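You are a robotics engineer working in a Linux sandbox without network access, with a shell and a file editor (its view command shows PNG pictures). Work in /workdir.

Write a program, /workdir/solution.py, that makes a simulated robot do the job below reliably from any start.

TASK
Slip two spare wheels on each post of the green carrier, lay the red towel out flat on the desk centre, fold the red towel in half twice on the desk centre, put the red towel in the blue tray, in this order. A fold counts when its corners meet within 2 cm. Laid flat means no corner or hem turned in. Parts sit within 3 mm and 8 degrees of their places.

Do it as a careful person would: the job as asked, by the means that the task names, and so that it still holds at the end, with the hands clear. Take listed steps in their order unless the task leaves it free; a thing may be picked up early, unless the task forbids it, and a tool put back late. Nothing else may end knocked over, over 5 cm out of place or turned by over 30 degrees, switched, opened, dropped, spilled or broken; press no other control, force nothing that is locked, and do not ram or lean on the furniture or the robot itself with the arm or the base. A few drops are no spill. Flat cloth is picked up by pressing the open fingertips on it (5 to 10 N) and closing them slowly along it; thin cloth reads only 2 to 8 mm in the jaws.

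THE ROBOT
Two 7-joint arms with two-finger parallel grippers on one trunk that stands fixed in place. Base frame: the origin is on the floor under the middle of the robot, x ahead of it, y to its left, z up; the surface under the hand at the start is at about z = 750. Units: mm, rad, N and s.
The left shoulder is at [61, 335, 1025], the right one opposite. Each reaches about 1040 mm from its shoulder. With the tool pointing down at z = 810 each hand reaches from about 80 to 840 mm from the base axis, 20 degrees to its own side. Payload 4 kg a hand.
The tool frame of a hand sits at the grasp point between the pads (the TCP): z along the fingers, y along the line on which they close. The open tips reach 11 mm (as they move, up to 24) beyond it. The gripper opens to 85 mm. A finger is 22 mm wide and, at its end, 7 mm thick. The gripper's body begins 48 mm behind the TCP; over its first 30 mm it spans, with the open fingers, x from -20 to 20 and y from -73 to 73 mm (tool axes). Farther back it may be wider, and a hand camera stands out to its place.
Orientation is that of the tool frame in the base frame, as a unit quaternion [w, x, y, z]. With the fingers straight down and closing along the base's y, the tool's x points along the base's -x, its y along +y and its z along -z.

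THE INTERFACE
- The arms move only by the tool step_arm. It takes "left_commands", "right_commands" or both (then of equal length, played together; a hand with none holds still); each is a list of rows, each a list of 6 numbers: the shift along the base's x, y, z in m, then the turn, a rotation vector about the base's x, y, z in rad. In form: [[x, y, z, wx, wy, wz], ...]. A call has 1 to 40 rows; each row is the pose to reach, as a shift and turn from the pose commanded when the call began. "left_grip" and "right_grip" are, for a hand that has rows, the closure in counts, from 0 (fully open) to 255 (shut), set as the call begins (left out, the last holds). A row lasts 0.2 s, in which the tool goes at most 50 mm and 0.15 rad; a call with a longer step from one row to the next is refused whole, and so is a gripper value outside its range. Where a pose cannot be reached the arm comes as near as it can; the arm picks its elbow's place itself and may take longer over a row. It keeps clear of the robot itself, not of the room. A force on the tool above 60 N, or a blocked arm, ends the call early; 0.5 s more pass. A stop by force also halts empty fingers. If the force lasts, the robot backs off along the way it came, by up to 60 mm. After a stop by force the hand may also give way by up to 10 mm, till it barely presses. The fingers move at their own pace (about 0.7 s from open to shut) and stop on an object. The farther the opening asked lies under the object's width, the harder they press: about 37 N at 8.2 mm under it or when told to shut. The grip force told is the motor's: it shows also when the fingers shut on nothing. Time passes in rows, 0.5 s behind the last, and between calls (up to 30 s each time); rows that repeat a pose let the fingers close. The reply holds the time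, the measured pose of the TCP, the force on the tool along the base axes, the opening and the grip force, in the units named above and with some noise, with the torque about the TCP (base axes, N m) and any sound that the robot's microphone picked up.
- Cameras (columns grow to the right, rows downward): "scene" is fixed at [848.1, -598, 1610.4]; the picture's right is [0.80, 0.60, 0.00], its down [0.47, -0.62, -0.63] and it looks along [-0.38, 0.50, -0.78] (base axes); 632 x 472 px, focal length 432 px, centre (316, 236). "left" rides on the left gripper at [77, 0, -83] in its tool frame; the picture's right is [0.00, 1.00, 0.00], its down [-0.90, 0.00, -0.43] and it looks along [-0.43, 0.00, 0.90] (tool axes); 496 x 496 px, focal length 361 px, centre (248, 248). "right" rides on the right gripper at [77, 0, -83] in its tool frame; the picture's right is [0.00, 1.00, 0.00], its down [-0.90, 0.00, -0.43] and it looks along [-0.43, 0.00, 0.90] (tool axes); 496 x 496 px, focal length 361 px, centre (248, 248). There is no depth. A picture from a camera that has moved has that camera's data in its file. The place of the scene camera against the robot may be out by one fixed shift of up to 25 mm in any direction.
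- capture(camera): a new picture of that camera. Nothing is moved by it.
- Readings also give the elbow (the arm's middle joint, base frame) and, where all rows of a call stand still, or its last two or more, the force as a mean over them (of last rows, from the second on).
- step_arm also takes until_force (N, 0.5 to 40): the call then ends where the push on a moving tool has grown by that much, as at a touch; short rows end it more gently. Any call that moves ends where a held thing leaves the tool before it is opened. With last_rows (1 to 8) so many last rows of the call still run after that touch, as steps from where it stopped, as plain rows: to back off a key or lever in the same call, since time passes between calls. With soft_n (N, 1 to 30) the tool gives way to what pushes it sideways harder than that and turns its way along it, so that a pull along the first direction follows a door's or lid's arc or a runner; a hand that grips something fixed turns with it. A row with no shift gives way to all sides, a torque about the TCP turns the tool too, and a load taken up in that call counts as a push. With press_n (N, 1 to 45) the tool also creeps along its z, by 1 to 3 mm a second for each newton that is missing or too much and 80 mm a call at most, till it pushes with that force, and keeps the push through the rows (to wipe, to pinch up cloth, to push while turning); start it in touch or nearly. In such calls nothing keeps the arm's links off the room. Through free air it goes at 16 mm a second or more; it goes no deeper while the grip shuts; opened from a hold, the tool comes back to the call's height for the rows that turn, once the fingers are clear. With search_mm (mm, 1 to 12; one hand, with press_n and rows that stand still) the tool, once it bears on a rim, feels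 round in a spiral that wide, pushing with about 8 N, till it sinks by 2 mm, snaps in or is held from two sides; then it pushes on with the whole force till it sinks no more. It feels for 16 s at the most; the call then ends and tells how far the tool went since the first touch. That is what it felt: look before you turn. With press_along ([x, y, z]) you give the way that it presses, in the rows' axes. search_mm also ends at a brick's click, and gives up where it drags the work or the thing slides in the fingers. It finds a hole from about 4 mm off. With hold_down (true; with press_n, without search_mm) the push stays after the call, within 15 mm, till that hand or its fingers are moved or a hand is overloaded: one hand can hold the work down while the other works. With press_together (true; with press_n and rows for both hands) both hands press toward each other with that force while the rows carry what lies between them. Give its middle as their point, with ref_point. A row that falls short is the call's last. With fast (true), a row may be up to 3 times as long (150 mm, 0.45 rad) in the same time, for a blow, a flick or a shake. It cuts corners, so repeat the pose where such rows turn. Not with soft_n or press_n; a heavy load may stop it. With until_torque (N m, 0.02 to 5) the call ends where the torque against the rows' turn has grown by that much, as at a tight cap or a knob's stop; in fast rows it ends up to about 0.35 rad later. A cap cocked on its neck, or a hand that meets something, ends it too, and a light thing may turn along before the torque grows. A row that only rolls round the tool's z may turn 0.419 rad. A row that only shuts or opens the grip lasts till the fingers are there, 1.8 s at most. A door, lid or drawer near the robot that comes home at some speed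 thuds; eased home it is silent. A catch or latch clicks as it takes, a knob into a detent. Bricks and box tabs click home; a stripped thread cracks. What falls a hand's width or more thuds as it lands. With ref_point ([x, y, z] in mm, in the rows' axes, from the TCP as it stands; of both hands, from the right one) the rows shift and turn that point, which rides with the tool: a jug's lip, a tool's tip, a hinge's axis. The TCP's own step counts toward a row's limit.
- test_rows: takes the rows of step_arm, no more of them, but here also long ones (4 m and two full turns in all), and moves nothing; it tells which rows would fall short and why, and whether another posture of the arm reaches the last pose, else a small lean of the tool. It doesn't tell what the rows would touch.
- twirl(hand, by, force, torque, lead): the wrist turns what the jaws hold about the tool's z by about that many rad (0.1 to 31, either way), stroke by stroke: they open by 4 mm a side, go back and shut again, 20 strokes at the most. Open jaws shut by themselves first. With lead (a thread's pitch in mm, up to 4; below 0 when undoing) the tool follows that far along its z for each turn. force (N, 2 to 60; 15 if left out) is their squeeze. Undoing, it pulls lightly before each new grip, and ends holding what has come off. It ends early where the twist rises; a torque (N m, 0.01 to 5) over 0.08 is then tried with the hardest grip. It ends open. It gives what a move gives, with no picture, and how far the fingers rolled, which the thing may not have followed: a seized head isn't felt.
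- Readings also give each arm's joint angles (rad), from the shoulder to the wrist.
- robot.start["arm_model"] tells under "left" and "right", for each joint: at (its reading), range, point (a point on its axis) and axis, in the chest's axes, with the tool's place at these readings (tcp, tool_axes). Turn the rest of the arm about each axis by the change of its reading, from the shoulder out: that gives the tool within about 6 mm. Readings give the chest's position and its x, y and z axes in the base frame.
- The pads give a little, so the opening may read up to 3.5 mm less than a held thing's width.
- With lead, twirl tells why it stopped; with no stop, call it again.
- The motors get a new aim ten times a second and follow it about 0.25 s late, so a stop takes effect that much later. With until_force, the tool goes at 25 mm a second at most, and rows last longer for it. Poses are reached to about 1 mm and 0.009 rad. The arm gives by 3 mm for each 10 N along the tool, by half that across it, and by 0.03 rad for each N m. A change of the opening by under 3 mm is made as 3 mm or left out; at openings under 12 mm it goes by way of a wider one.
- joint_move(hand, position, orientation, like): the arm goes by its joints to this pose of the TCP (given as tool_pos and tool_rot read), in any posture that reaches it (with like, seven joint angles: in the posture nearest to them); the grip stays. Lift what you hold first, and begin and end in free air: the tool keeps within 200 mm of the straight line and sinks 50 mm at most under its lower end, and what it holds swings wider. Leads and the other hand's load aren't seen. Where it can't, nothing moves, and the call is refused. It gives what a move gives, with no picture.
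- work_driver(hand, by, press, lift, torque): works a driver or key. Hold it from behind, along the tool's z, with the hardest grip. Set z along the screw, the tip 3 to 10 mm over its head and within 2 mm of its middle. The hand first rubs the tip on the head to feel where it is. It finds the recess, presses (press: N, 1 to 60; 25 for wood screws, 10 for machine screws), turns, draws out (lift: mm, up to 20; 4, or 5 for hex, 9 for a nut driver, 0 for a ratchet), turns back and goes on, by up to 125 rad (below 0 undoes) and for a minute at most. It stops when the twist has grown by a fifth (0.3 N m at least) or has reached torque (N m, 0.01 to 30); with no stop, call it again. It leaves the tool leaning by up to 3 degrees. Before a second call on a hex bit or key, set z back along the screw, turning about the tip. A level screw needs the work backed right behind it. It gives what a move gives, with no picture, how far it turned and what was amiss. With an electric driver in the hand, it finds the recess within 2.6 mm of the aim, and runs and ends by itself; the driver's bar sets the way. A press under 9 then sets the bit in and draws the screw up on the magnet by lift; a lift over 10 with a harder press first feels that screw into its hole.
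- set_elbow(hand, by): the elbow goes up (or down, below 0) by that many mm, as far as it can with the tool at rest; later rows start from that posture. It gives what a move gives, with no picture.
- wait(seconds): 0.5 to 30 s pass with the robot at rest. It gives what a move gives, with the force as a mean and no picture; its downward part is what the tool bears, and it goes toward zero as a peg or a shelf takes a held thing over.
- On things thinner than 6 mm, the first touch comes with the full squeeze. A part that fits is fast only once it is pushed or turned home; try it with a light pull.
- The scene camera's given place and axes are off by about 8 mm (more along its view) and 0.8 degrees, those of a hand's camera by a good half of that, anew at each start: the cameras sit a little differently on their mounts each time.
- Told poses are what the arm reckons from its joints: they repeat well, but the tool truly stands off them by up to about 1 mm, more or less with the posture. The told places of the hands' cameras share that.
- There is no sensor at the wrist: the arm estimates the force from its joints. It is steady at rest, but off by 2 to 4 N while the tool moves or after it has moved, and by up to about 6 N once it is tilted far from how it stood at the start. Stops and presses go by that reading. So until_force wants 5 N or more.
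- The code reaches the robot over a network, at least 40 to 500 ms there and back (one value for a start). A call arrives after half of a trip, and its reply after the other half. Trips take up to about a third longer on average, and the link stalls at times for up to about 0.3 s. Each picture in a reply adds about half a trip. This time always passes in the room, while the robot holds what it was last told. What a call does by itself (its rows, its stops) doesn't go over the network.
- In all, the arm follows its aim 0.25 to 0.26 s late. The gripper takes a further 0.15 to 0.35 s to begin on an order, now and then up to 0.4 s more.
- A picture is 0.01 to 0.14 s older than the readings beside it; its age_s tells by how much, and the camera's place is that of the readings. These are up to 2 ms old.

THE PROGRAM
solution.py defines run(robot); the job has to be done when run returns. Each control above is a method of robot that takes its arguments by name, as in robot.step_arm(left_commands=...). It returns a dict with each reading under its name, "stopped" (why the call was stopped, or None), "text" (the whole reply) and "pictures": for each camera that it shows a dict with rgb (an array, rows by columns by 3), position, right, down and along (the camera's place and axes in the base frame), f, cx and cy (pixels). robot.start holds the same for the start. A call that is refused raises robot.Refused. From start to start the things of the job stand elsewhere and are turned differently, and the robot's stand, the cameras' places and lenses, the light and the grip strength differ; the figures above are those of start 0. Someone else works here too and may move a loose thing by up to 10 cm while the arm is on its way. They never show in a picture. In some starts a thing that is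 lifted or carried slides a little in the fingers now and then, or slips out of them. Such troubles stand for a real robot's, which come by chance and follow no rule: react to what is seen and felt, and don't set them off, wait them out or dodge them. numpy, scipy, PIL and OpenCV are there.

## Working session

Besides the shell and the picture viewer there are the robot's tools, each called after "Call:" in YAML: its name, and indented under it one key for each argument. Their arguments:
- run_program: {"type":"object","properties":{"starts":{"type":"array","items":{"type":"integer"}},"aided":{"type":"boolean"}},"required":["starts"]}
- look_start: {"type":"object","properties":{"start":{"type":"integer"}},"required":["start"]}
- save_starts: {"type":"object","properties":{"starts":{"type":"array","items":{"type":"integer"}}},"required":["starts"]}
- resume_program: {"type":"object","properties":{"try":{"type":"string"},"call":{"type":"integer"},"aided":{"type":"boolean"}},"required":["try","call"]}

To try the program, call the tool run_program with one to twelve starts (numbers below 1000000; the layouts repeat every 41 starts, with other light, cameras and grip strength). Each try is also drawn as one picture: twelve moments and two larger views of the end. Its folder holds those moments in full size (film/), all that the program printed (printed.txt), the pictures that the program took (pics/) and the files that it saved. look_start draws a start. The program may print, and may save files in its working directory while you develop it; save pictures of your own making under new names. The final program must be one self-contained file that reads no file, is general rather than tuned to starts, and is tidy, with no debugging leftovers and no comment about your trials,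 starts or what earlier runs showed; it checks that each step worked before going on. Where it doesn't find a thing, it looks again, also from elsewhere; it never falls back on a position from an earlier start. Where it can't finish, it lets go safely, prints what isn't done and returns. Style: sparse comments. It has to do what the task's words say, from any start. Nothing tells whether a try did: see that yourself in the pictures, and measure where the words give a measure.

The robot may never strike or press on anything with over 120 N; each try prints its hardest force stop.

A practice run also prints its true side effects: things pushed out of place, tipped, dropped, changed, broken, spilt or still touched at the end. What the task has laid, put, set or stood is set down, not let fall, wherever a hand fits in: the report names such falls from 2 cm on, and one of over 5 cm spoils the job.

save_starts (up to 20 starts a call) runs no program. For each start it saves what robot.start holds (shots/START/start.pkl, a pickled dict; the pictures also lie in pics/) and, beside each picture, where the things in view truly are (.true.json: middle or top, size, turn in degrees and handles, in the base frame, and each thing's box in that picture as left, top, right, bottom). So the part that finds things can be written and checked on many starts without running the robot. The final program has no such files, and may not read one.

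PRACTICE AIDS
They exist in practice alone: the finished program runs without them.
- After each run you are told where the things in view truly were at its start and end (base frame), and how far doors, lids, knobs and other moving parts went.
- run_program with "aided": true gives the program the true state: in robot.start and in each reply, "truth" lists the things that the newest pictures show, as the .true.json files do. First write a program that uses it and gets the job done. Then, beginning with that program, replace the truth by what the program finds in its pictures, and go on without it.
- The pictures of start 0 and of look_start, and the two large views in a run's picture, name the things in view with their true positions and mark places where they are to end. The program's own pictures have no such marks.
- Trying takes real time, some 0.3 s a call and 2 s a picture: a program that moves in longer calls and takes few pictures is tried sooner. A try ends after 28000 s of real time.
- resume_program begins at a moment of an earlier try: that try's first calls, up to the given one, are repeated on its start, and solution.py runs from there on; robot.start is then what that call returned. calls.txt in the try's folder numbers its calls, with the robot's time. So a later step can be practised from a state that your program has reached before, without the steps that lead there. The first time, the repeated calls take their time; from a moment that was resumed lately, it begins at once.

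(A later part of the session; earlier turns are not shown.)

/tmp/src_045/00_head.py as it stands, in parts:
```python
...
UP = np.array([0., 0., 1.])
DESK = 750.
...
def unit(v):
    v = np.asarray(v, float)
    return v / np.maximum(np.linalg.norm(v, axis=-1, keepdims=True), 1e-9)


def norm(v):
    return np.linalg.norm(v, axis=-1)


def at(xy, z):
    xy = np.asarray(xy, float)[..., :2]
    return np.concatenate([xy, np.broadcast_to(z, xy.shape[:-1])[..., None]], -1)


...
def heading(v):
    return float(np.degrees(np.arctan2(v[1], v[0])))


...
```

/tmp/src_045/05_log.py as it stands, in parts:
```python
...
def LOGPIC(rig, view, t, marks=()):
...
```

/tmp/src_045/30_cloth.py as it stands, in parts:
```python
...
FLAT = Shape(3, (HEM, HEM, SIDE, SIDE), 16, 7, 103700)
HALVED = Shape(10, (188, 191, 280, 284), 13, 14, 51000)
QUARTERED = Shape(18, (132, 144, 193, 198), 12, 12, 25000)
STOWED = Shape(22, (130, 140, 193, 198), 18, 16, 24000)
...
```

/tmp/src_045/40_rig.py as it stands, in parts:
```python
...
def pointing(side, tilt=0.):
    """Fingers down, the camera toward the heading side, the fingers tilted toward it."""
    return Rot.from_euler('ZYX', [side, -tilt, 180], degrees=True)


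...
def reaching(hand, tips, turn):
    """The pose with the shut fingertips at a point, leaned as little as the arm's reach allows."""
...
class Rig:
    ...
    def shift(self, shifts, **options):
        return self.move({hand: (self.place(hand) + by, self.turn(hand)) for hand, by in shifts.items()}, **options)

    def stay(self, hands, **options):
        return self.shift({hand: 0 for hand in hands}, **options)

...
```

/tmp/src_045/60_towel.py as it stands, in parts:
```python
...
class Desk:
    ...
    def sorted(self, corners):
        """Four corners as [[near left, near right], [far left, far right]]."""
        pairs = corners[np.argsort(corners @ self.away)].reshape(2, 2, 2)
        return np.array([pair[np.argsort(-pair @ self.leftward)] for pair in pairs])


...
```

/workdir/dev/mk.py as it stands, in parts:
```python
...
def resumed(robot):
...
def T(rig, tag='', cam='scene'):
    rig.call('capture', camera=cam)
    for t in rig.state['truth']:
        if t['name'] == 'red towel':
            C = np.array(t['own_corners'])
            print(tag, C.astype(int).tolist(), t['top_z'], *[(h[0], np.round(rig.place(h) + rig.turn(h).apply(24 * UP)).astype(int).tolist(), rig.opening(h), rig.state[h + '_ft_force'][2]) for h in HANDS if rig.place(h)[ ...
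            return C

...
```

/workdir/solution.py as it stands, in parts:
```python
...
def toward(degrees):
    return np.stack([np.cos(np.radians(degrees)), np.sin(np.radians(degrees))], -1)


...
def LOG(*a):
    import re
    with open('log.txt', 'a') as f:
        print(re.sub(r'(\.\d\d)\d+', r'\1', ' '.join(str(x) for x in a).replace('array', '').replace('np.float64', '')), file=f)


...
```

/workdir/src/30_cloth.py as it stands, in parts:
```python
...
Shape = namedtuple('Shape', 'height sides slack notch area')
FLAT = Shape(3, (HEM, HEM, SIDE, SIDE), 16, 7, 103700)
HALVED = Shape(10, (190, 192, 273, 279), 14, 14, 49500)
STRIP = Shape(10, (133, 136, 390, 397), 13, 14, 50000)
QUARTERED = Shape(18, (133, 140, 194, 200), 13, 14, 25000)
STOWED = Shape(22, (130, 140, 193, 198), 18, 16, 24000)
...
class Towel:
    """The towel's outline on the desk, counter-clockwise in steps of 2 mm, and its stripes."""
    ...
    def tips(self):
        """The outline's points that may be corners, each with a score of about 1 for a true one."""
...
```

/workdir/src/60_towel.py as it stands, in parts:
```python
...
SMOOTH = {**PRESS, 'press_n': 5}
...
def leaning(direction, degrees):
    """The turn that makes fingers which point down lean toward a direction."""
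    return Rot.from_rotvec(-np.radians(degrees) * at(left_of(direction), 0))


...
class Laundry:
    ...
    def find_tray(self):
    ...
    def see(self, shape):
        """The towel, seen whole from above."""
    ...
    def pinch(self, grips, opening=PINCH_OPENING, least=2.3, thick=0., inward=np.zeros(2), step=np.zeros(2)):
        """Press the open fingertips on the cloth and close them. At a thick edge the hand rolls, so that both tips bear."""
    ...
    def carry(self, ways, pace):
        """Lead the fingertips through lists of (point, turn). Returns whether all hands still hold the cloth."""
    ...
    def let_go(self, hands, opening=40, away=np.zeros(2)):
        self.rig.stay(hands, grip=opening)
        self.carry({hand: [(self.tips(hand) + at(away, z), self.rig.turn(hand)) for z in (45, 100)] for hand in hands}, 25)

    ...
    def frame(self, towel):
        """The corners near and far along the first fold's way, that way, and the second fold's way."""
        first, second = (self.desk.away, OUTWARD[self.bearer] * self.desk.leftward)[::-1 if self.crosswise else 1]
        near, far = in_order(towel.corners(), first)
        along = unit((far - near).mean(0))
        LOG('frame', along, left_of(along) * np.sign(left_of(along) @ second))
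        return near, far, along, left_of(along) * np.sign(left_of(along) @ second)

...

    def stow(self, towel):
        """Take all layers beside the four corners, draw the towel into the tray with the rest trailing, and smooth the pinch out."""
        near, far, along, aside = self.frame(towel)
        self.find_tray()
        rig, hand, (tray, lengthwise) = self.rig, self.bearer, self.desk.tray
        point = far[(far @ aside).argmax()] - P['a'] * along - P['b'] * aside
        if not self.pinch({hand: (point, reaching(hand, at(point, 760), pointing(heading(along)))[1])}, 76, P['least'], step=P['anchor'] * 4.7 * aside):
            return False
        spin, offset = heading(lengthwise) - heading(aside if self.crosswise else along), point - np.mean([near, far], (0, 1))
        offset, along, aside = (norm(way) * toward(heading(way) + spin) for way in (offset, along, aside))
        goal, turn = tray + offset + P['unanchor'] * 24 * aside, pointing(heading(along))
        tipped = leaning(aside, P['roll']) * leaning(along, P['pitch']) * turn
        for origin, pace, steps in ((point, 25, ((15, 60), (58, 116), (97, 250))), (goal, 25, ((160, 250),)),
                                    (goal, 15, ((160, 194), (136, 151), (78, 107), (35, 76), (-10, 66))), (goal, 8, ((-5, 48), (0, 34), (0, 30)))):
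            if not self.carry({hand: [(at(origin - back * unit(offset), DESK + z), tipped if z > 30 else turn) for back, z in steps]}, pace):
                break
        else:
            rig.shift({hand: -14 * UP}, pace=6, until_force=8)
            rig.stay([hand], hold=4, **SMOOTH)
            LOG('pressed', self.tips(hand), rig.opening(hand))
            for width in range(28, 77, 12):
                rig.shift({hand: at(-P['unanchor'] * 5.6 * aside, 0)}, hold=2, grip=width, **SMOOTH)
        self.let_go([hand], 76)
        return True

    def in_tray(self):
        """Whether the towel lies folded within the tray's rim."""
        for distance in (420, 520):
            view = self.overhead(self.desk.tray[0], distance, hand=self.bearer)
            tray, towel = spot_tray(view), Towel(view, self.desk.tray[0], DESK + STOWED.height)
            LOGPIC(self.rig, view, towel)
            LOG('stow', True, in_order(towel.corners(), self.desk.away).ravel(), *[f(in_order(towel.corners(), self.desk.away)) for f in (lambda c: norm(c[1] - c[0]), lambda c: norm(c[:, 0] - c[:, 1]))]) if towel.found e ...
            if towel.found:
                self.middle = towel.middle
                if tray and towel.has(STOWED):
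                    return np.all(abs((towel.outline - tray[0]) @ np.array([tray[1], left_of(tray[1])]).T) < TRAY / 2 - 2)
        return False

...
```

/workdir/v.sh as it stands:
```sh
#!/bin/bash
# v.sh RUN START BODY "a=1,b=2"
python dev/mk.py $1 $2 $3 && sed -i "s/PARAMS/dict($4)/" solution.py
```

```bash
cd /workdir; cat > dev/g1.py <<'EOF'
P = dict(a=32, b=58, aim=33, skew=3, shift=11, fore=13, over=47, back=50, slack=3, cross=False)
TRIALS = PARAMS['t']


def O(rig, self, tag, along, aside):
    for t in rig.state['truth']:
        if t['name'] == 'red towel':
            C = np.array(t['own_corners'])
            O.k = getattr(O, 'k', np.argsort(C[:, 2]))
            R = (C[O.k, :2] - C[O.k[0], :2]) @ np.array([along, aside]).T
            print(tag, 'MAX %.0f' % norm(C[:, None, :2] - C[:, :2]).max(), np.round(R[1:]).astype(int).tolist(), 'z', (C[O.k, 2] - 750).astype(int).tolist(), t['top_z'], rig.state['clock'])


def run(robot):
    rig, self = resumed(robot)
    self.bearer, self.crosswise, hand = 'left', False, 'right'
    self.middle = np.array(next(t for t in rig.state['truth'] if t['name'] == 'red towel')['own_corners'])[:, :2].mean(0) - 90 * self.desk.away - 60 * self.desk.leftward
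    towel = self.see(QUARTERED)
    near, far, along, aside = self.frame(towel)
    O(rig, self, 'start', along, aside)
    for inside, opening, thick, step, back, roll in TRIALS:
        near, far, along, aside = self.frame(towel)
        k = (far @ aside).argmin()
        point = far[k] + back * unit(near[k] - far[k]) + inside * aside
        turn = reaching(hand, at(point, 760), pointing(heading(along)))[1]
        ok = self.pinch({hand: (point, turn)}, opening, 5, thick, aside, step=step * aside)
        jaw = rig.opening(hand)
        if ok:
            point = self.tips(hand)[:2]
            tipped = leaning(aside, roll) * turn
            self.carry({hand: [(at(point + b * aside, DESK + z), tipped) for b, z in ((15, 60), (58, 116), (97, 200))]}, 25)
            T(rig, 'hang')
            self.carry({hand: [(at(point + b * aside, DESK + z), tipped) for b, z in ((120, 150), (90, 110), (45, 70), (12, 48))]}, 15)
            self.carry({hand: [(at(point + b * aside, DESK + z), turn) for b, z in ((0, 30),)]}, 8)
            rig.shift({hand: -14 * UP}, pace=6, until_force=8)
            rig.stay([hand], hold=4, **SMOOTH)
            for width in np.arange(opening - 48, opening + 1, 12):
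                if width > 20:
                    rig.shift({hand: at(-step * 1.2 * aside, 0)}, hold=2, grip=width, **SMOOTH)
            self.let_go([hand], opening)
        towel = self.see(QUARTERED)
        LOGPIC(rig, self.view, towel)
        O(rig, self, f'{(inside, opening, thick, step, back, roll)} jaw {jaw:.1f}', along, aside)
EOF
./v.sh 051 20 g1 "t=[(25,76,12,0,95,20),(25,76,12,0,95,20),(25,76,12,0,95,20)]"; sed -n 100,108p runs/051_start20/calls.txt | cut -c1-150
```

```text
100 222.9 s step_arm
101 228.4 s step_arm
102 228.8 s capture
103 232.1 s step_arm
104 232.5 s capture
105 235.9 s step_arm
106 236.3 s capture
107 241.3 s step_arm
108 243.2 s step_arm
```

Call:
resume_program:
  try: "051_start20"
  call: 104
  aided: true

```text
start 20: the program ran to its end; ended at 385 s after 83 calls; force stops 0; side effects: none; picture: runs/052_start20/film.png
truly, at the start (base frame, mm): green wheel carrier middle [590.0, -365.0, 789.0], turned -90.0 degrees; white-rimmed spare wheel middle [437.0, -273.0, 766.0], turned 27.0 degrees; white-rimmed spare wheel middle [435.0, -361.0, 768.0], turned -163.0 degrees; white-rimmed spare wheel middle [515.0, -323.0, 768.0], turned -90.0 degrees; white-rimmed spare wheel middle [515.0, -407.0, 768.0], turned -90.0 degrees; red towel middle [555.0, -120.0, 774.0], its own corners [[547.0, -73.0, 753.0], [459.0, -168.0, 759.0], [641.0, -149.0, 753.0], [499.0, -20.0, 753.0]], 23% lying open; desk centre top [565.0, -40.0, 750.0], turned -90.0 degrees; pit tray top [506.0, 293.0, 754.0], turned -88.0 degrees; small plywood board middle [515.0, -365.0, 753.0], turned -90.0 degrees; wheel nut middle [665.0, -465.0, 780.0], turned -70.0 degrees; wheel nut middle [665.0, -510.0, 780.0], turned -120.0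 degrees; hub carrier middle [668.0, -464.0, 766.0], turned -70.0 degrees; hub carrier middle [667.0, -512.0, 766.0], turned -120.0 degrees; model shock absorber middle [666.0, -565.0, 757.0], turned -90.0 degrees; shock absorber rod middle [692.0, -565.0, 757.0], slid to -0.0 (shut 0.0, open 11.0); model shock absorber middle [666.0, -600.0, 757.0], turned -90.0 degrees
truly, at the end (base frame, mm): green wheel carrier middle [590.0, -365.0, 789.0], turned -90.0 degrees; white-rimmed spare wheel middle [437.0, -273.0, 766.0], turned 27.0 degrees; white-rimmed spare wheel middle [435.0, -361.0, 768.0], turned -163.0 degrees; white-rimmed spare wheel middle [515.0, -323.0, 768.0], turned -90.0 degrees; white-rimmed spare wheel middle [515.0, -407.0, 768.0], turned -90.0 degrees; red towel middle [591.0, 55.0, 764.0], its own corners [[675.0, 130.0, 753.0], [677.0, 116.0, 775.0], [679.0, 130.0, 769.0], [681.0, 125.0, 758.0]], 25% lying open; desk centre top [565.0, -40.0, 750.0], turned -90.0 degrees; pit tray top [506.0, 293.0, 754.0], turned -88.0 degrees; blue tray middle [506.0, 293.0, 765.0], turned -88.0 degrees; 3 mm silver hex key middle [712.0, 359.0, 751.0], turned -10.0 degrees
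truly, parts that move: shock absorber rod slides from 0 (shut) to 11 (open) mm: -0 at the start, -0 to -0 on the way, -0 at the end; right suspension arm turns from 0 (shut) to 22 (open) degrees: -0 at the start, -0 to -0 on the way, -0 at the end; pinion shaft turns from 0 (shut) to 360 (open) degrees: -0 at the start, -0 to -0 on the way, -0 at the end; crown gear turns from 0 (shut) to 360 (open) degrees: -0 at the start, -0 to -0 on the way, -0 at the end
start MAX 16 [[0, 0], [0, 7], [-4, -9]] z [3, 9, 19, 25] 786.0 235.3
hang [[685, 88, 858], [689, 110, 906], [694, 106, 883], [691, 95, 872]] 986.0
(25, 76, 12, 0, 95, 20) jaw 14.4 MAX 16 [[8, -5], [6, 1], [2, -14]] z [3, 8, 19, 25] 789.0 284.7
hang [[685, 118, 863], [685, 137, 911], [691, 133, 889], [690, 124, 881]] 987.0
(25, 76, 12, 0, 95, 20) jaw 14.4 MAX 14 [[3, 1], [0, 7], [-3, -7]] z [3, 9, 19, 25] 792.0 334.1
hang [[673, 122, 851], [679, 144, 898], [683, 138, 877], [680, 129, 869]] 986.0
(25, 76, 12, 0, 95, 20) jaw 13.6 MAX 14 [[6, -5], [4, 0], [1, -14]] z [3, 8, 19, 25] 789.0 384.6
```

View /workdir/runs/052_start20/film.png

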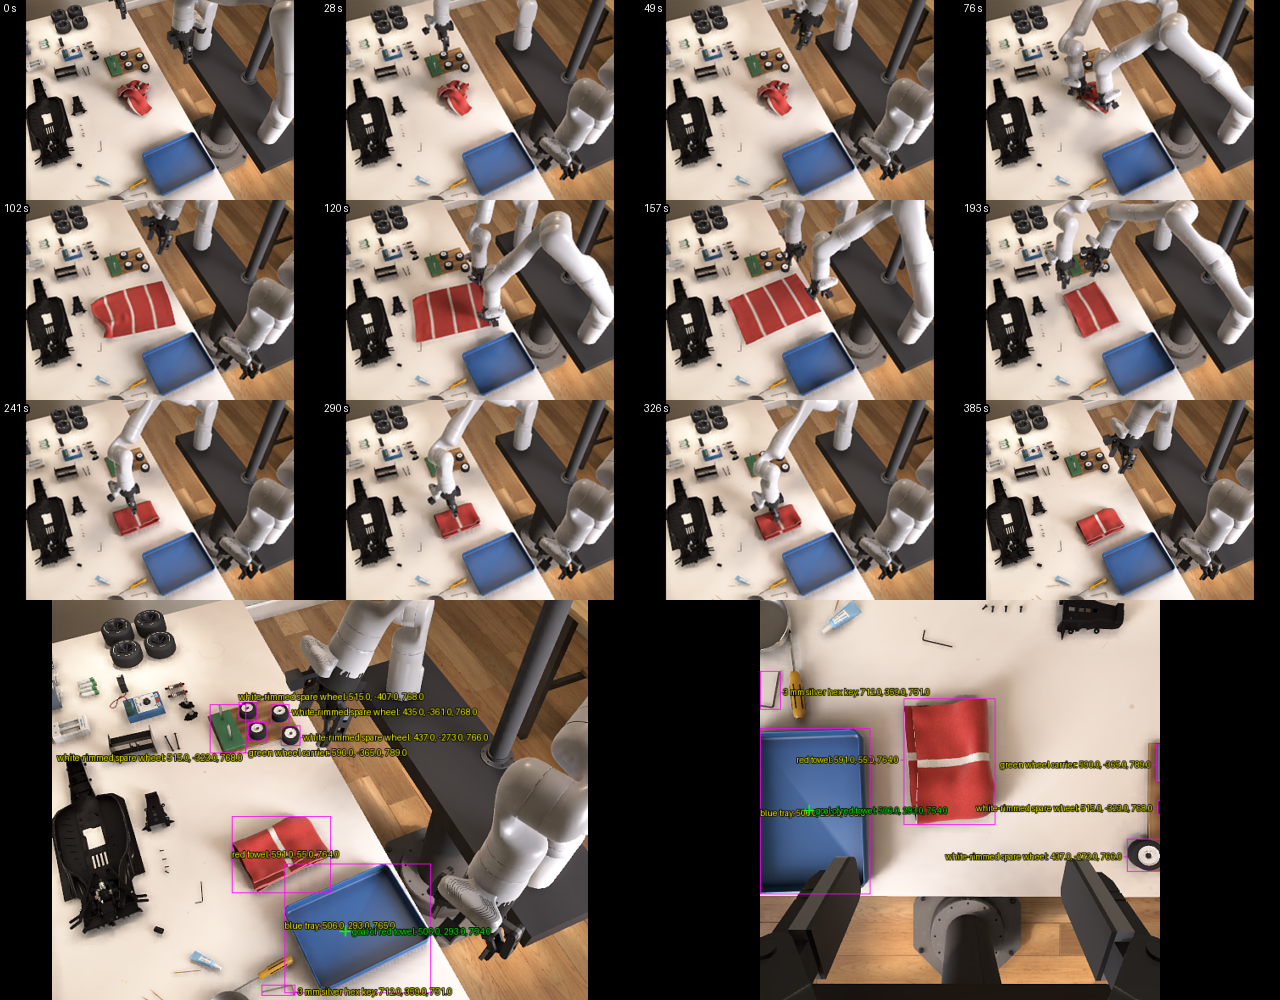

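```bash
cd /workdir; ls runs/052_start20 runs/052_start20/pics | head -50; grep -v '^  look\|^joints\|^room' runs/052_start20/log.txt | cut -c1-200
```

```text
runs/052_start20:
calls.txt
film
film.png
log.txt
pics
plan_02847.jpg
plan_03341.jpg
plan_03846.jpg
printed.txt
solution.py

runs/052_start20/pics:
133_right.json
133_right.png
135_right.json
135_right.png
151_scene.json
151_scene.png
165_right.json
165_right.png
181_scene.json
181_scene.png
195_right.json
195_right.png
210_scene.json
210_scene.png
224_right.json
224_right.png
frame [1.   0.01] [-0.01  1.  ]
frame [1.   0.01] [-0.01  1.  ]
pinch {'right': (([598.55, -38.26]), ([599.36, -26.75, 758.06]), 14.4)}
pinched {'right': 14.4}
frame [1.   0.02] [-0.02  1.  ]
pinch {'right': (([600.51, -21.55]), ([602.11, -10.39, 758.14]), 14.4)}
pinched {'right': 14.4}
frame [1.   0.05] [-0.05  1.  ]
pinch {'right': (([600.85,  -4.96]), ([602.32,   6.05, 758.16]), 14.0)}
pinched {'right': 13.6}
```

```bash
cd /workdir; python - <<'EOF'
import glob,re,numpy as np
num=lambda l:[float(x) for x in re.findall(r'-?\d+\.?\d*',l)]
n=0
for f in sorted(glob.glob('runs/*/log.txt')):
    T=np.array([num(l)[:2] for l in open(f) if l.startswith('tray')])
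    if len(T)>1:
        n+=1
        d=np.linalg.norm(np.diff(T,axis=0),axis=1)
        if d.max()>10: print(f,np.round(d))
    if 'carrier moved' in open(f).read(): print(f,'carrier moved')
print(n)
EOF
cat runs/051_start20/printed.txt | head; sed -n 1,226p src/20_parts.py
```

```text
runs/042_start1/log.txt [ 1.  1.  1.  1.  0. 31.  2.]
runs/042_start18/log.txt [ 1.  1.  4.  0.  0. 23. 82.]
runs/042_start3/log.txt [ 0.  0.  1. 45.  1.  8. 52.]
runs/042_start6/log.txt [ 0.  0.  1. 16.  0.]
runs/042_start8/log.txt [ 1.  0. 10.  2.  9.]
71
END 669.3
# ---------------------------------------------------------------- wheels and carrier

RIM, TYRE, WHEEL_HIGH = 15.9, 25., 24.
PLATE = np.array([143.5, 59.5, 4.5])
POST_OUT, POST_HIGH, POST, BALL = 40., 57., 4.15, 52.8
LIP = 1.
GLOW = .5


def find_edges(image, pixels, outward, span):
    """Where the image falls most steeply along each outward line, with the levels on both sides."""
    steps = np.arange(-span - 2, span + 2.01, .5)
    profile = sample(image, pixels[:, None] + steps[:, None] * outward[:, None])
    fall = -ndimage.gaussian_filter1d(profile, 1.5, axis=1, order=1, mode='nearest')
    k, n = fall[:, 4:-4].argmax(1) + 4, np.arange(len(pixels))
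    a, b, c = fall[n, k - 1], fall[n, k], fall[n, k + 1]
    shift = steps[k] + .25 * np.clip((a - c) / np.minimum(a - 2 * b + c, -1e-9), -1, 1)
    return pixels + shift[:, None] * outward, profile[n, k - 4], profile[n, k + 4]


class Wheel:
    """The middle of a wheel's upper face and its axis."""

    def __init__(self, top, axis=UP):
        self.top, self.axis = np.array(top, float), unit(axis)

    @property
    def middle(self):
        return self.top - self.axis * WHEEL_HIGH / 2

    @property
    def tilt(self):
        return between(self.axis, UP)

    def circle(self, radius, n=72):
        angle = np.linspace(0, 2 * np.pi, n, endpoint=False)
        return self.top + swing(UP, self.axis).apply(radius * np.stack([np.cos(angle), np.sin(angle), 0 * angle], 1))

    def rim_pixels(self, view, span):
        guess = view.project(self.circle(RIM))
        outward = unit(guess - view.project(self.top))
        found, bright, dark = find_edges(view.rgb[..., 1], guess, outward, max(2., view.size_of(span, self.top)))
        good = view.inside(found) & (bright > 1.6 * dark + 8)
        return found[good] if good.mean() > .5 else found[:0]

    def rim_misses(self, view, pixels):
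        rays = view.rays(pixels)
        hits = view.place + rays * ((self.top - view.place) @ self.axis / (rays @ self.axis))[:, None]
        return (norm(hits - self.top) - RIM) * view.size_of(1, self.top) - GLOW

    def has_bore(self, view):
        level = [sample(view.rgb[..., 1], view.project(self.circle(radius))) for radius in (1.5, 11.)]
        return np.percentile(level[0], 25) < .75 * np.median(level[1])

    def moved(self, x):
        return Wheel(self.top + x[:3], self.axis + at(x[3:], 0) / 30)

    def refined(self, views, spans=(4., 2., 1.)):
        """The wheel near this one that the views show, or None."""
        wheel = self
        for span in spans:
            edges = [(v, e) for v in views for e in [wheel.rim_pixels(v, span)] if len(e)]
            if not edges:
                return None
            fit = least_squares(lambda x: np.concatenate([wheel.moved(x).rim_misses(v, e) for v, e in edges] + [x / 20]),
                                np.zeros(5), loss='soft_l1', f_scale=.3)
            wheel = wheel.moved(fit.x)
        return wheel if (abs(fit.fun) < .8).sum() > 40 * len(edges) else None


def spot_wheels(view, level=DESK + 30):
    """Rough places of the white discs with a black ring round them."""
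    white = cv2.GaussianBlur(view.rgb[..., 1], (0, 0), .8)
    found = []
    for threshold in (110, 80, 140, 60, 45, 33):
        for outline in cv2.findContours((white > threshold).astype(np.uint8), cv2.RETR_LIST, cv2.CHAIN_APPROX_NONE)[0]:
            if not 20 < len(outline) < 700:
                continue
            pixel, sizes, _ = cv2.fitEllipse(outline)
            if not np.isfinite(sizes).all() or not .93 < cv2.contourArea(outline) / (np.pi / 4 * np.prod(sizes) + 1e-6) < 1.05:
                continue
            wheel = Wheel(view.on_level(pixel, level))
            if not .72 < max(sizes) / view.size_of(2 * RIM, wheel.top) < 1.4 or any(norm(w.top - wheel.top) < 15 for w in found):
                continue
            outline = outline[:, 0] - np.array(pixel)
            rim = np.median([sample(view.rgb[..., c], pixel + .7 * outline) for c in range(3)], 1)
            tyre = np.percentile(sample(white, pixel + 1.25 * outline), 85)
            if rim[1] > 1.8 * tyre + 8 and rim.min() > .55 * rim.max():
                found.append(wheel)
    return found


def greenness(view):
    """Green over red and blue: as a share of the brightness, and plainly."""
    red, green, blue = cv2.split(cv2.GaussianBlur(view.rgb.astype(np.float32), (0, 0), .6))
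    return (green - np.maximum(red, blue)) / (green + 15), green - red


class Carrier:
    """The middle of the plate's upper face, its turn, and the wheels on each post."""

    def __init__(self, top, turn, load=(0, 0)):
        self.top, self.turn, self.load = np.array(top, float), turn, tuple(load)
        self.along, self.across, self.axis = turn.as_matrix().T

    def on_post(self, post, height):
        return self.top + self.along * POST_OUT * (2 * post - 1) + self.axis * height

    def upper_wheel(self, post):
        return Wheel(self.on_post(post, self.load[post] * WHEEL_HIGH + LIP), self.axis)

    def corners(self):
        return self.top + self.turn.apply(np.array(list(itertools.product((-.5, .5), (-.5, .5), (0, -1)))) * PLATE)

    def moved(self, x):
        return Carrier(self.top + x[:3], Rot.from_rotvec(x[3:] / 50) * self.turn, self.load)

    def plate_pixels(self, view, green, span):
        corners = view.project(self.corners())
        ring = cv2.convexHull(corners.astype(np.float32), returnPoints=False)[:, 0]
        edges = []
        for i, j in zip(ring, np.roll(ring, -1)):
            if i // 2 != j // 2:
                guess = corners[i] + np.linspace(.05, .95, 24)[:, None] * (corners[j] - corners[i])
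                outward = np.tile(-left_of(unit(corners[j] - corners[i])), (len(guess), 1))
                found = find_edges(green[1], guess, outward, max(2., view.size_of(span, self.top)))[0]
                good = view.inside(found) & (sample(green[0], found - 3 * outward) > .08) & (sample(green[0], found + 3 * outward) < .03)
                for post in np.flatnonzero(self.load):
                    wheel = self.upper_wheel(post)
                    for rim in (wheel.top, wheel.middle, self.on_post(post, 0)):
                        good &= norm(found - view.project(rim)) > view.size_of(TYRE + 2, rim)
                edges += [(i, j, *p) for p in found[good]]
        return np.array(edges).reshape(-1, 4)

    def plate_misses(self, view, edges):
        corners = view.project(self.corners())
        a, b = corners[edges[:, 0].astype(int)], corners[edges[:, 1].astype(int)]
        return cross2(unit(b - a), edges[:, 2:] - a)

    def tip_circle(self, view, post):
        ball = self.on_post(post, BALL)
        middle = view.project(ball)
        return middle, view.size_of(POST, ball), toward(heading(middle - view.project(self.on_post(post, 0))) + np.linspace(-105, 105, 21))

    def tip_pixels(self, view, green, post, span):
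        middle, radius, outward = self.tip_circle(view, post)
        found = find_edges(-green[1], middle + radius * outward, outward, max(1.5, radius * min(span, 2) / POST))[0]
        return found[view.inside(found) & (sample(green[0], found + 3 * outward) > .08)]

    def tip_misses(self, view, post, pixels):
        middle, radius, _ = self.tip_circle(view, post)
        return norm(pixels - middle) - radius

    def tip_contrast(self, view, green, post):
        middle, radius, outward = self.tip_circle(view, post)
        return (sample(green[0], middle + 1.35 * radius * outward) - sample(green[0], middle + .65 * radius * outward)).mean()

    def leaned(self, views, greens):
        """This carrier with the lean that puts the tips of its bare posts where the views show them."""
        leans = [Carrier(self.top, Rot.from_rotvec([a, b, 0]) * swing(self.axis, UP) * self.turn, self.load)
                 for a in np.arange(-.16, .17, .02) for b in np.arange(-.16, .17, .02)]
        return max(leans, key=lambda c: sum(c.tip_contrast(v, g, p) for v, g in zip(views, greens) for p in (0, 1) if not c.load[p]))

    def evidence(self, views, greens, span, posts):
        """Functions that tell, in pixels, how far a carrier is from the edges seen near this one's."""
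        terms = []
        for view, green in zip(views, greens):
            terms.append(partial(Carrier.plate_misses, view=view, edges=self.plate_pixels(view, green, span)))
            for post in posts:
                if self.load[post]:
                    terms.append(partial(Carrier.wheel_misses, view=view, post=post, pixels=self.upper_wheel(post).rim_pixels(view, span)))
                else:
                    terms.append(partial(Carrier.tip_misses, view=view, post=post, pixels=self.tip_pixels(view, green, post, span)))
        return terms

    def wheel_misses(self, view, post, pixels):
        return .6 * self.upper_wheel(post).rim_misses(view, pixels)

    def refined(self, views):
        """The carrier near this one that the views show, or None."""
        carrier, greens = self, [greenness(v) for v in views]
        for span, posts in ((9., ()), (4., ()), (5., (0, 1)), (2.5, (0, 1)), (1.2, (0, 1))):
            if span == 5. and not all(self.load):
                carrier = carrier.leaned(views, greens)
            terms, stiff = carrier.evidence(views, greens, span, posts), np.array([0, 0, 1, 5, 5, 0]) * (not posts) + .1
            fit = least_squares(lambda x: np.concatenate([t(carrier.moved(x)) for t in terms] + [x * stiff]),
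                                np.zeros(6), loss='soft_l1', f_scale=span / 3)
            carrier = carrier.moved(fit.x)
        hits = np.array([(abs(t(carrier)) < 1.2).sum() for t in terms]).reshape(-1, 3).sum(0)
        return carrier if hits[0] > 20 and hits[1:].min() > 10 and abs(carrier.top[2] - DESK - 12) < 9 else None

    def counted(self, view):
        """This carrier with as many wheels on each post as the view shows."""
        spotted, load = spot_wheels(view, DESK + 50), []
        for post in (0, 1):
            guesses = [w for w in spotted if norm((w.top - self.on_post(post, 36))[:2]) < 20]
            guesses += [Wheel(self.on_post(post, n * WHEEL_HIGH + LIP), self.axis) for n in (1, 2)]
            wheel = next((w for guess in guesses for w in [guess.refined([view])] if w), None)
            load.append(int(np.clip(round((wheel.top - self.top) @ self.axis / WHEEL_HIGH), 1, 2)) if wheel else 0)
        return Carrier(self.top, self.turn, load)

    def stands(self, view):
        """False if the view shows that the plate is no longer here."""
        edges = self.plate_pixels(view, greenness(view), 5.)
        misses = abs(self.plate_misses(view, edges)) / view.size_of(1, self.top)
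        LOG('stands', len(misses), np.percentile(misses, [50, 75]) if len(misses) else None)
        return len(misses) > 8 and np.percentile(misses, 75) < 2


def spot_carrier(view, like=None):
    """Rough place of the green plate, which wheels may partly hide."""
    mask = cv2.morphologyEx((greenness(view)[0] > .08).astype(np.uint8), cv2.MORPH_OPEN, np.ones((2, 2)))
    patches = [view.on_level(outline[:, 0], DESK + 11)[:, :2].astype(np.float32)
               for outline in cv2.findContours(mask, cv2.RETR_EXTERNAL, cv2.CHAIN_APPROX_NONE)[0] if len(outline) > 20]
    groups = [np.concatenate([p for p in patches if norm(p.mean(0) - q.mean(0)) < 140]) for q in patches]
    best = 30, None
    for points in patches + groups:
        middle, (a, b), angle = cv2.minAreaRect(points)
        miss, angle = abs(max(a, b) - PLATE[0]) + abs(min(a, b) - PLATE[1]), angle + 90 * (a < b)
        if like and toward(angle) @ like.along[:2] < 0:
            angle += 180
        if miss < best[0]:
            best = miss, Carrier(at(middle, DESK + 14), Rot.from_euler('z', angle, degrees=True))
    return best[1]
```

```bash
cd /workdir; cp -r src /tmp/src_052; python - <<'EOF'
s=open('src/60_towel.py').read()
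a=s.index('    def stow(self, towel):'); b=s.index('    def in_tray(self):')
s=s[:a]+'''    def stow(self, towel):
        """Take all layers at the middle of the last fold, and lay the towel in the tray with the corners trailing."""
        near, far, along, aside = self.frame(towel)
        self.find_tray()
        rig, hand, (tray, lengthwise), k = self.rig, self.bearer, self.desk.tray, (far @ aside).argmin()
        point = far[k] + P['at'] * (near[k] - far[k]) + P['inside'] * aside
        turn = reaching(hand, at(point, 760), pointing(heading(along)))[1]
        if not self.pinch({hand: (point, turn)}, P['opening'], P['least'], P['thick'], aside):
            return False
        point, turn = self.tips(hand)[:2], leaning(aside, P['roll']) * turn
        if self.carry({hand: [(at(point + back * aside, DESK + z), turn) for back, z in ((15, 60), (58, 116), (97, 200))]}, 25):
            spin = heading(lengthwise) - heading(aside if self.crosswise else along)
            along, aside = toward(heading(along) + spin), toward(heading(aside) + spin)
            goal, turn = tray - 48 * aside + (.5 - P['at']) * 195 * along, pointing(heading(along))
            for pace, roll, steps in ((25, P['roll'], ((P['out'], 200),)), (15, P['roll'], ((P['out'], 150), (80, 110), (45, 70), (12, 50))), (8, 0, ((0, 34),))):
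                if not self.carry({hand: [(at(goal + back * aside, DESK + z), leaning(aside, roll) * turn) for back, z in steps]}, pace):
                    break
            else:
                rig.shift({hand: -16 * UP}, pace=6, until_force=8)
                rig.stay([hand], hold=4, **SMOOTH)
                LOG('pressed', self.tips(hand), rig.opening(hand))
                for width in np.arange(28, P['release'] + 1, 12):
                    rig.stay([hand], hold=2, grip=width, **SMOOTH)
        self.let_go([hand], P['release'])
        return True

'''+s[b:]
open('src/60_towel.py','w').write(s)
s=open('src/30_cloth.py').read()
s=s.replace("HALVED = Shape(10, (190, 192, 273, 279), 14, 14, 49500)","HALVED = Shape(10, (188, 191, 280, 284), 13, 14, 51000)").replace("QUARTERED = Shape(18, (133, 140, 194, 200), 13, 14, 25000)","QUARTERED = Shape(18, (132, 144, 193, 198), 12, 12, 25000)")
open('src/30_cloth.py','w').write(s)
EOF
cat > dev/g2.py <<'EOF'
P = dict(aim=33, skew=3, shift=11, fore=13, over=47, back=50, slack=3, cross=False, at=.5, inside=25, opening=76, least=5, thick=12, roll=20, out=95, release=76)
TRIALS = PARAMS['t']


def O(rig, self, tag, along, aside):
    for t in rig.state['truth']:
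        if t['name'] == 'red towel':
            C = np.array(t['own_corners'])
            O.k = getattr(O, 'k', np.argsort(C[:, 2]))
            R = (C[O.k, :2] - C[O.k[0], :2]) @ np.array([along, aside]).T
            print(tag, 'MAX %.0f' % norm(C[:, None, :2] - C[:, :2]).max(), np.round(R[1:]).astype(int).tolist(), 'z', (C[O.k, 2] - 750).astype(int).tolist(), t['top_z'], t['middle'], rig.state['clock'])


def run(robot):
    rig, self = resumed(robot)
    rig.errors['left'][:3] = ERRLEFT
    self.bearer, self.crosswise = 'left', False
    self.middle = np.array(next(t for t in rig.state['truth'] if t['name'] == 'red towel')['own_corners'])[:, :2].mean(0) - 90 * self.desk.away - 60 * self.desk.leftward
    towel = self.see(QUARTERED)
    near, far, along, aside = self.frame(towel)
    O(rig, self, 'start', along, aside)
    for trial in TRIALS:
        P.update(trial)
        print(self.stow(towel), self.in_tray())
        towel = Towel(self.view, self.desk.tray[0], DESK + STOWED.height)
        O(rig, self, f'{trial}', along, aside)
EOF
grep matched runs/051_start20/log.txt | head -2
./v.sh 051 20 g2 "t=[{},dict(release=52)]"; E=$(grep matched runs/051_start20/log.txt | head -1 | python -c "import sys,re;print([float(x) for x in re.findall(r'-?\d+\.?\d*',sys.stdin.read())][3:6])"); sed -i "s/ERRLEFT/$E/" solution.py; grep -n "errors\['left'\]\[:3\] =" solution.py
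```

```text
matched [-0.61  1.2   0.  ] [-0.52 -1.16 -0.09  0.    0.    0.  ]
matched [0.1 0.1 0. ] [-0.42 -1.25 -0.09  0.    0.    0.  ]
1532:    rig.errors['left'][:3] = [-0.52, -1.16, -0.09]
```

Call:
resume_program:
  try: "051_start20"
  call: 104
  aided: true

```text
start 20: the program crashed; ended at 236 s after 2 calls; force stops 0; side effects: none; picture: runs/053_start20/film.png
truly, at the start (base frame, mm): green wheel carrier middle [590.0, -365.0, 789.0], turned -90.0 degrees; white-rimmed spare wheel middle [437.0, -273.0, 766.0], turned 27.0 degrees; white-rimmed spare wheel middle [435.0, -361.0, 768.0], turned -163.0 degrees; white-rimmed spare wheel middle [515.0, -323.0, 768.0], turned -90.0 degrees; white-rimmed spare wheel middle [515.0, -407.0, 768.0], turned -90.0 degrees; red towel middle [555.0, -120.0, 774.0], its own corners [[547.0, -73.0, 753.0], [459.0, -168.0, 759.0], [641.0, -149.0, 753.0], [499.0, -20.0, 753.0]], 23% lying open; desk centre top [565.0, -40.0, 750.0], turned -90.0 degrees; pit tray top [506.0, 293.0, 754.0], turned -88.0 degrees; small plywood board middle [515.0, -365.0, 753.0], turned -90.0 degrees; wheel nut middle [665.0, -465.0, 780.0], turned -70.0 degrees; wheel nut middle [665.0, -510.0, 780.0], turned -120.0 degrees; hub carrier middle [668.0, -464.0, 766.0], turned -70.0 degrees; hub carrier middle [667.0, -512.0, 766.0], turned -120.0 degrees; model shock absorber middle [666.0, -565.0, 757.0], turned -90.0 degrees; shock absorber rod middle [692.0, -565.0, 757.0], slid to -0.0 (shut 0.0, open 11.0); model shock absorber middle [666.0, -600.0, 757.0], turned -90.0 degrees
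truly, at the end (base frame, mm): green wheel carrier middle [590.0, -365.0, 789.0], turned -90.0 degrees; white-rimmed spare wheel middle [437.0, -273.0, 766.0], turned 27.0 degrees; white-rimmed spare wheel middle [435.0, -361.0, 768.0], turned -163.0 degrees; white-rimmed spare wheel middle [515.0, -323.0, 768.0], turned -90.0 degrees; white-rimmed spare wheel middle [515.0, -407.0, 768.0], turned -90.0 degrees; red towel middle [594.0, 7.0, 762.0], its own corners [[689.0, 72.0, 753.0], [685.0, 63.0, 775.0], [689.0, 79.0, 769.0], [689.0, 72.0, 759.0]], 26% lying open; desk centre top [565.0, -40.0, 750.0], turned -90.0 degrees; pit tray top [506.0, 293.0, 754.0], turned -88.0 degrees; blue tray middle [506.0, 293.0, 765.0], turned -88.0 degrees; instruction sheet middle [485.0, 700.0, 750.0], its own corners [[373.0, 763.0, 750.0], [388.0, 615.0, 750.0], [597.0, 637.0, 750.0], [582.0, 784.0, 750.0]], 100% lying open; 3 mm silver hex key middle [712.0, 359.0, 751.0], turned -10.0 degrees
truly, parts that move: shock absorber rod slides from 0 (shut) to 11 (open) mm: -0 at the start, -0 to -0 on the way, -0 at the end
Traceback (most recent call last):
  File "solution.py", line 1537, in run
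    O(rig, self, 'start', along, aside)
    ~^^^^^^^^^^^^^^^^^^^^^^^^^^^^^^^^^^
  File "solution.py", line 1527, in O
    print(tag, 'MAX %.0f' % norm(C[:, None, :2] - C[:, :2]).max(), np.round(R[1:]).astype(int).tolist(), 'z', (C[O.k, 2] - 750).astype(int).tolist(), t['top_z'], t['middle'], rig.state['clock'])
                                                                                                                                                                  ~^^^^^^^^^^
KeyError: 'middle'
```

```bash
cd /workdir; sed -i "s/t\['middle'\], //" dev/g2.py solution.py
```

```text
(no output)
```

Call:
resume_program:
  try: "051_start20"
  call: 104
  aided: true

```text
start 20: the program ran to its end; ended at 357 s after 58 calls; force stops 0; side effects: none; picture: runs/054_start20/film.png
truly, at the start (base frame, mm): green wheel carrier middle [590.0, -365.0, 789.0], turned -90.0 degrees; white-rimmed spare wheel middle [437.0, -273.0, 766.0], turned 27.0 degrees; white-rimmed spare wheel middle [435.0, -361.0, 768.0], turned -163.0 degrees; white-rimmed spare wheel middle [515.0, -323.0, 768.0], turned -90.0 degrees; white-rimmed spare wheel middle [515.0, -407.0, 768.0], turned -90.0 degrees; red towel middle [555.0, -120.0, 774.0], its own corners [[547.0, -73.0, 753.0], [459.0, -168.0, 759.0], [641.0, -149.0, 753.0], [499.0, -20.0, 753.0]], 23% lying open; desk centre top [565.0, -40.0, 750.0], turned -90.0 degrees; pit tray top [506.0, 293.0, 754.0], turned -88.0 degrees; small plywood board middle [515.0, -365.0, 753.0], turned -90.0 degrees; wheel nut middle [665.0, -465.0, 780.0], turned -70.0 degrees; wheel nut middle [665.0, -510.0, 780.0], turned -120.0 degrees; hub carrier middle [668.0, -464.0, 766.0], turned -70.0 degrees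; hub carrier middle [667.0, -512.0, 766.0], turned -120.0 degrees; model shock absorber middle [666.0, -565.0, 757.0], turned -90.0 degrees; shock absorber rod middle [692.0, -565.0, 757.0], slid to -0.0 (shut 0.0, open 11.0); model shock absorber middle [666.0, -600.0, 757.0], turned -90.0 degrees
truly, at the end (base frame, mm): green wheel carrier middle [590.0, -365.0, 789.0], turned -90.0 degrees; white-rimmed spare wheel middle [437.0, -273.0, 766.0], turned 27.0 degrees; white-rimmed spare wheel middle [435.0, -361.0, 768.0], turned -163.0 degrees; white-rimmed spare wheel middle [515.0, -323.0, 768.0], turned -90.0 degrees; white-rimmed spare wheel middle [515.0, -407.0, 768.0], turned -90.0 degrees; red towel middle [503.0, 285.0, 767.0], its own corners [[584.0, 365.0, 757.0], [592.0, 346.0, 779.0], [594.0, 359.0, 773.0], [597.0, 350.0, 762.0]], 25% lying open; desk centre top [565.0, -40.0, 750.0], turned -90.0 degrees; pit tray top [506.0, 306.0, 754.0], turned -87.0 degrees; blue tray middle [506.0, 306.0, 765.0], turned -87.0 degrees; small plywood board middle [515.0, -365.0, 753.0], turned -90.0 degrees; hub carrier middle [668.0, -464.0, 766.0], turned -70.0 degrees; hub carrier middle [667.0, -512.0, 766.0], turned -120.0 degrees; model shock absorber middle [666.0, -565.0, 757.0], turned -90.0 degrees; small screwdriver middle [735.0, 314.0, 758.0], turned 7.0 degrees; model shock absorber middle [666.0, -600.0, 757.0], turned -90.0 degrees; 3 mm silver hex key middle [712.0, 359.0, 751.0], turned -10.0 degrees
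truly, parts that move: shock absorber rod slides from 0 (shut) to 11 (open) mm: -0 at the start, -0 to -0 on the way, -0 at the end; right suspension arm turns from 0 (shut) to 22 (open) degrees: -0 at the start, -0 to -0 on the way, -0 at the end; parts scale tare button slides from 0 (shut) to 2 (open) mm: -0 at the start, -0 to -0 on the way, -0 at the end
start MAX 16 [[0, 0], [0, 7], [-4, -9]] z [3, 9, 19, 25] 786.0 235.3
True True
{} MAX 17 [[11, -7], [9, -1], [7, -16]] z [7, 12, 23, 29] 790.0 300.1
True True
{'release': 52} MAX 21 [[13, -15], [10, -6], [8, -19]] z [7, 12, 23, 29] 791.0 356.7
```

```bash
cd /workdir; grep -v '^joints\|^room' runs/054_start20/log.txt | cut -c1-220; ls runs/054_start20/pics runs/054_start20/film
```

```text
  look right 235.3 [([[689.0, 72.0, 753.0], [685.0, 63.0, 775.0], [689.0, 79.0, 769.0], [689.0, 72.0, 759.0]], 0.26, 786.0)]
frame [1.   0.01] [-0.01  1.  ]
frame [1.   0.01] [-0.01  1.  ]
  look right 239.6 [([[689.0, 72.0, 753.0], [685.0, 63.0, 775.0], [689.0, 79.0, 769.0], [689.0, 72.0, 759.0]], 0.26, 786.0)]
tray (([507.4 , 296.54]), ([1.  , 0.04])) desk 0.04 [565.25 -51.87 750.  ]
  SHORT 261.5 ['left hand out of reach, approached as far as the arm can: row 1 (row 1: joint 4 at its end (1 is at the shoulder); short by 0.0 mm and 0.01 rad)']
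  SHORT 263.5 ['left hand out of reach, approached as far as the arm can: row 1 (row 1: joint 4 at its end (1 is at the shoulder); short by 0.0 mm and 0.10 rad)']
pinch {'left': (([594.14, -38.28]), ([593.39, -28.15, 757.35]), 15.6)}
pinched {'left': 15.2}
pressed [509.45 248.5  769.2 ] 14.0
  look left 300.1 [([[588.0, 373.0, 757.0], [595.0, 357.0, 779.0], [597.0, 372.0, 773.0], [599.0, 366.0, 762.0]], 0.26, 790.0)]
stow True [400.96 356.75 408.4  223.39 600.68 372.44 616.33 236.49] [200.33 208.35] [133.57 136.85]
shape 22 [133.57 136.85 200.33 208.35] 6.62 28209.0
frame [1.   0.07] [-0.07  1.  ]
  look right 306.1 [([[588.0, 373.0, 757.0], [595.0, 357.0, 779.0], [597.0, 372.0, 773.0], [599.0, 366.0, 762.0]], 0.26, 790.0)]
tray (([506.57, 295.86]), ([1.  , 0.04])) desk 0.04 [565.25 -51.87 750.  ]
pinch {'left': (([510.6 , 254.88]), ([510.36, 264.82, 764.62]), 14.0)}
pinched {'left': 13.6}
pressed [509.1  247.61 771.1 ] 13.2
  look left 356.7 [([[584.0, 365.0, 757.0], [592.0, 346.0, 779.0], [594.0, 359.0, 773.0], [597.0, 350.0, 762.0]], 0.25, 791.0)]
stow True [396.13 346.66 409.38 210.   596.26 367.83 617.75 225.75] [201.25 208.97] [137.3  143.69]
shape 22 [137.3  143.69 201.25 208.97] 9.69 28038.0
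runs/054_start20/film:
00_232s.png
01_245s.png
02_245s.png
03_260s.png
04_275s.png
05_290s.png
06_290s.png
07_306s.png
08_323s.png
09_341s.png
10_341s.png
11_357s.png

runs/054_start20/pics:
134_right.json
134_right.png
136_right.json
136_right.png
138_right.json
138_right.png
169_left.json
169_left.png
172_right.json
172_right.png
199_left.json
199_left.png
```

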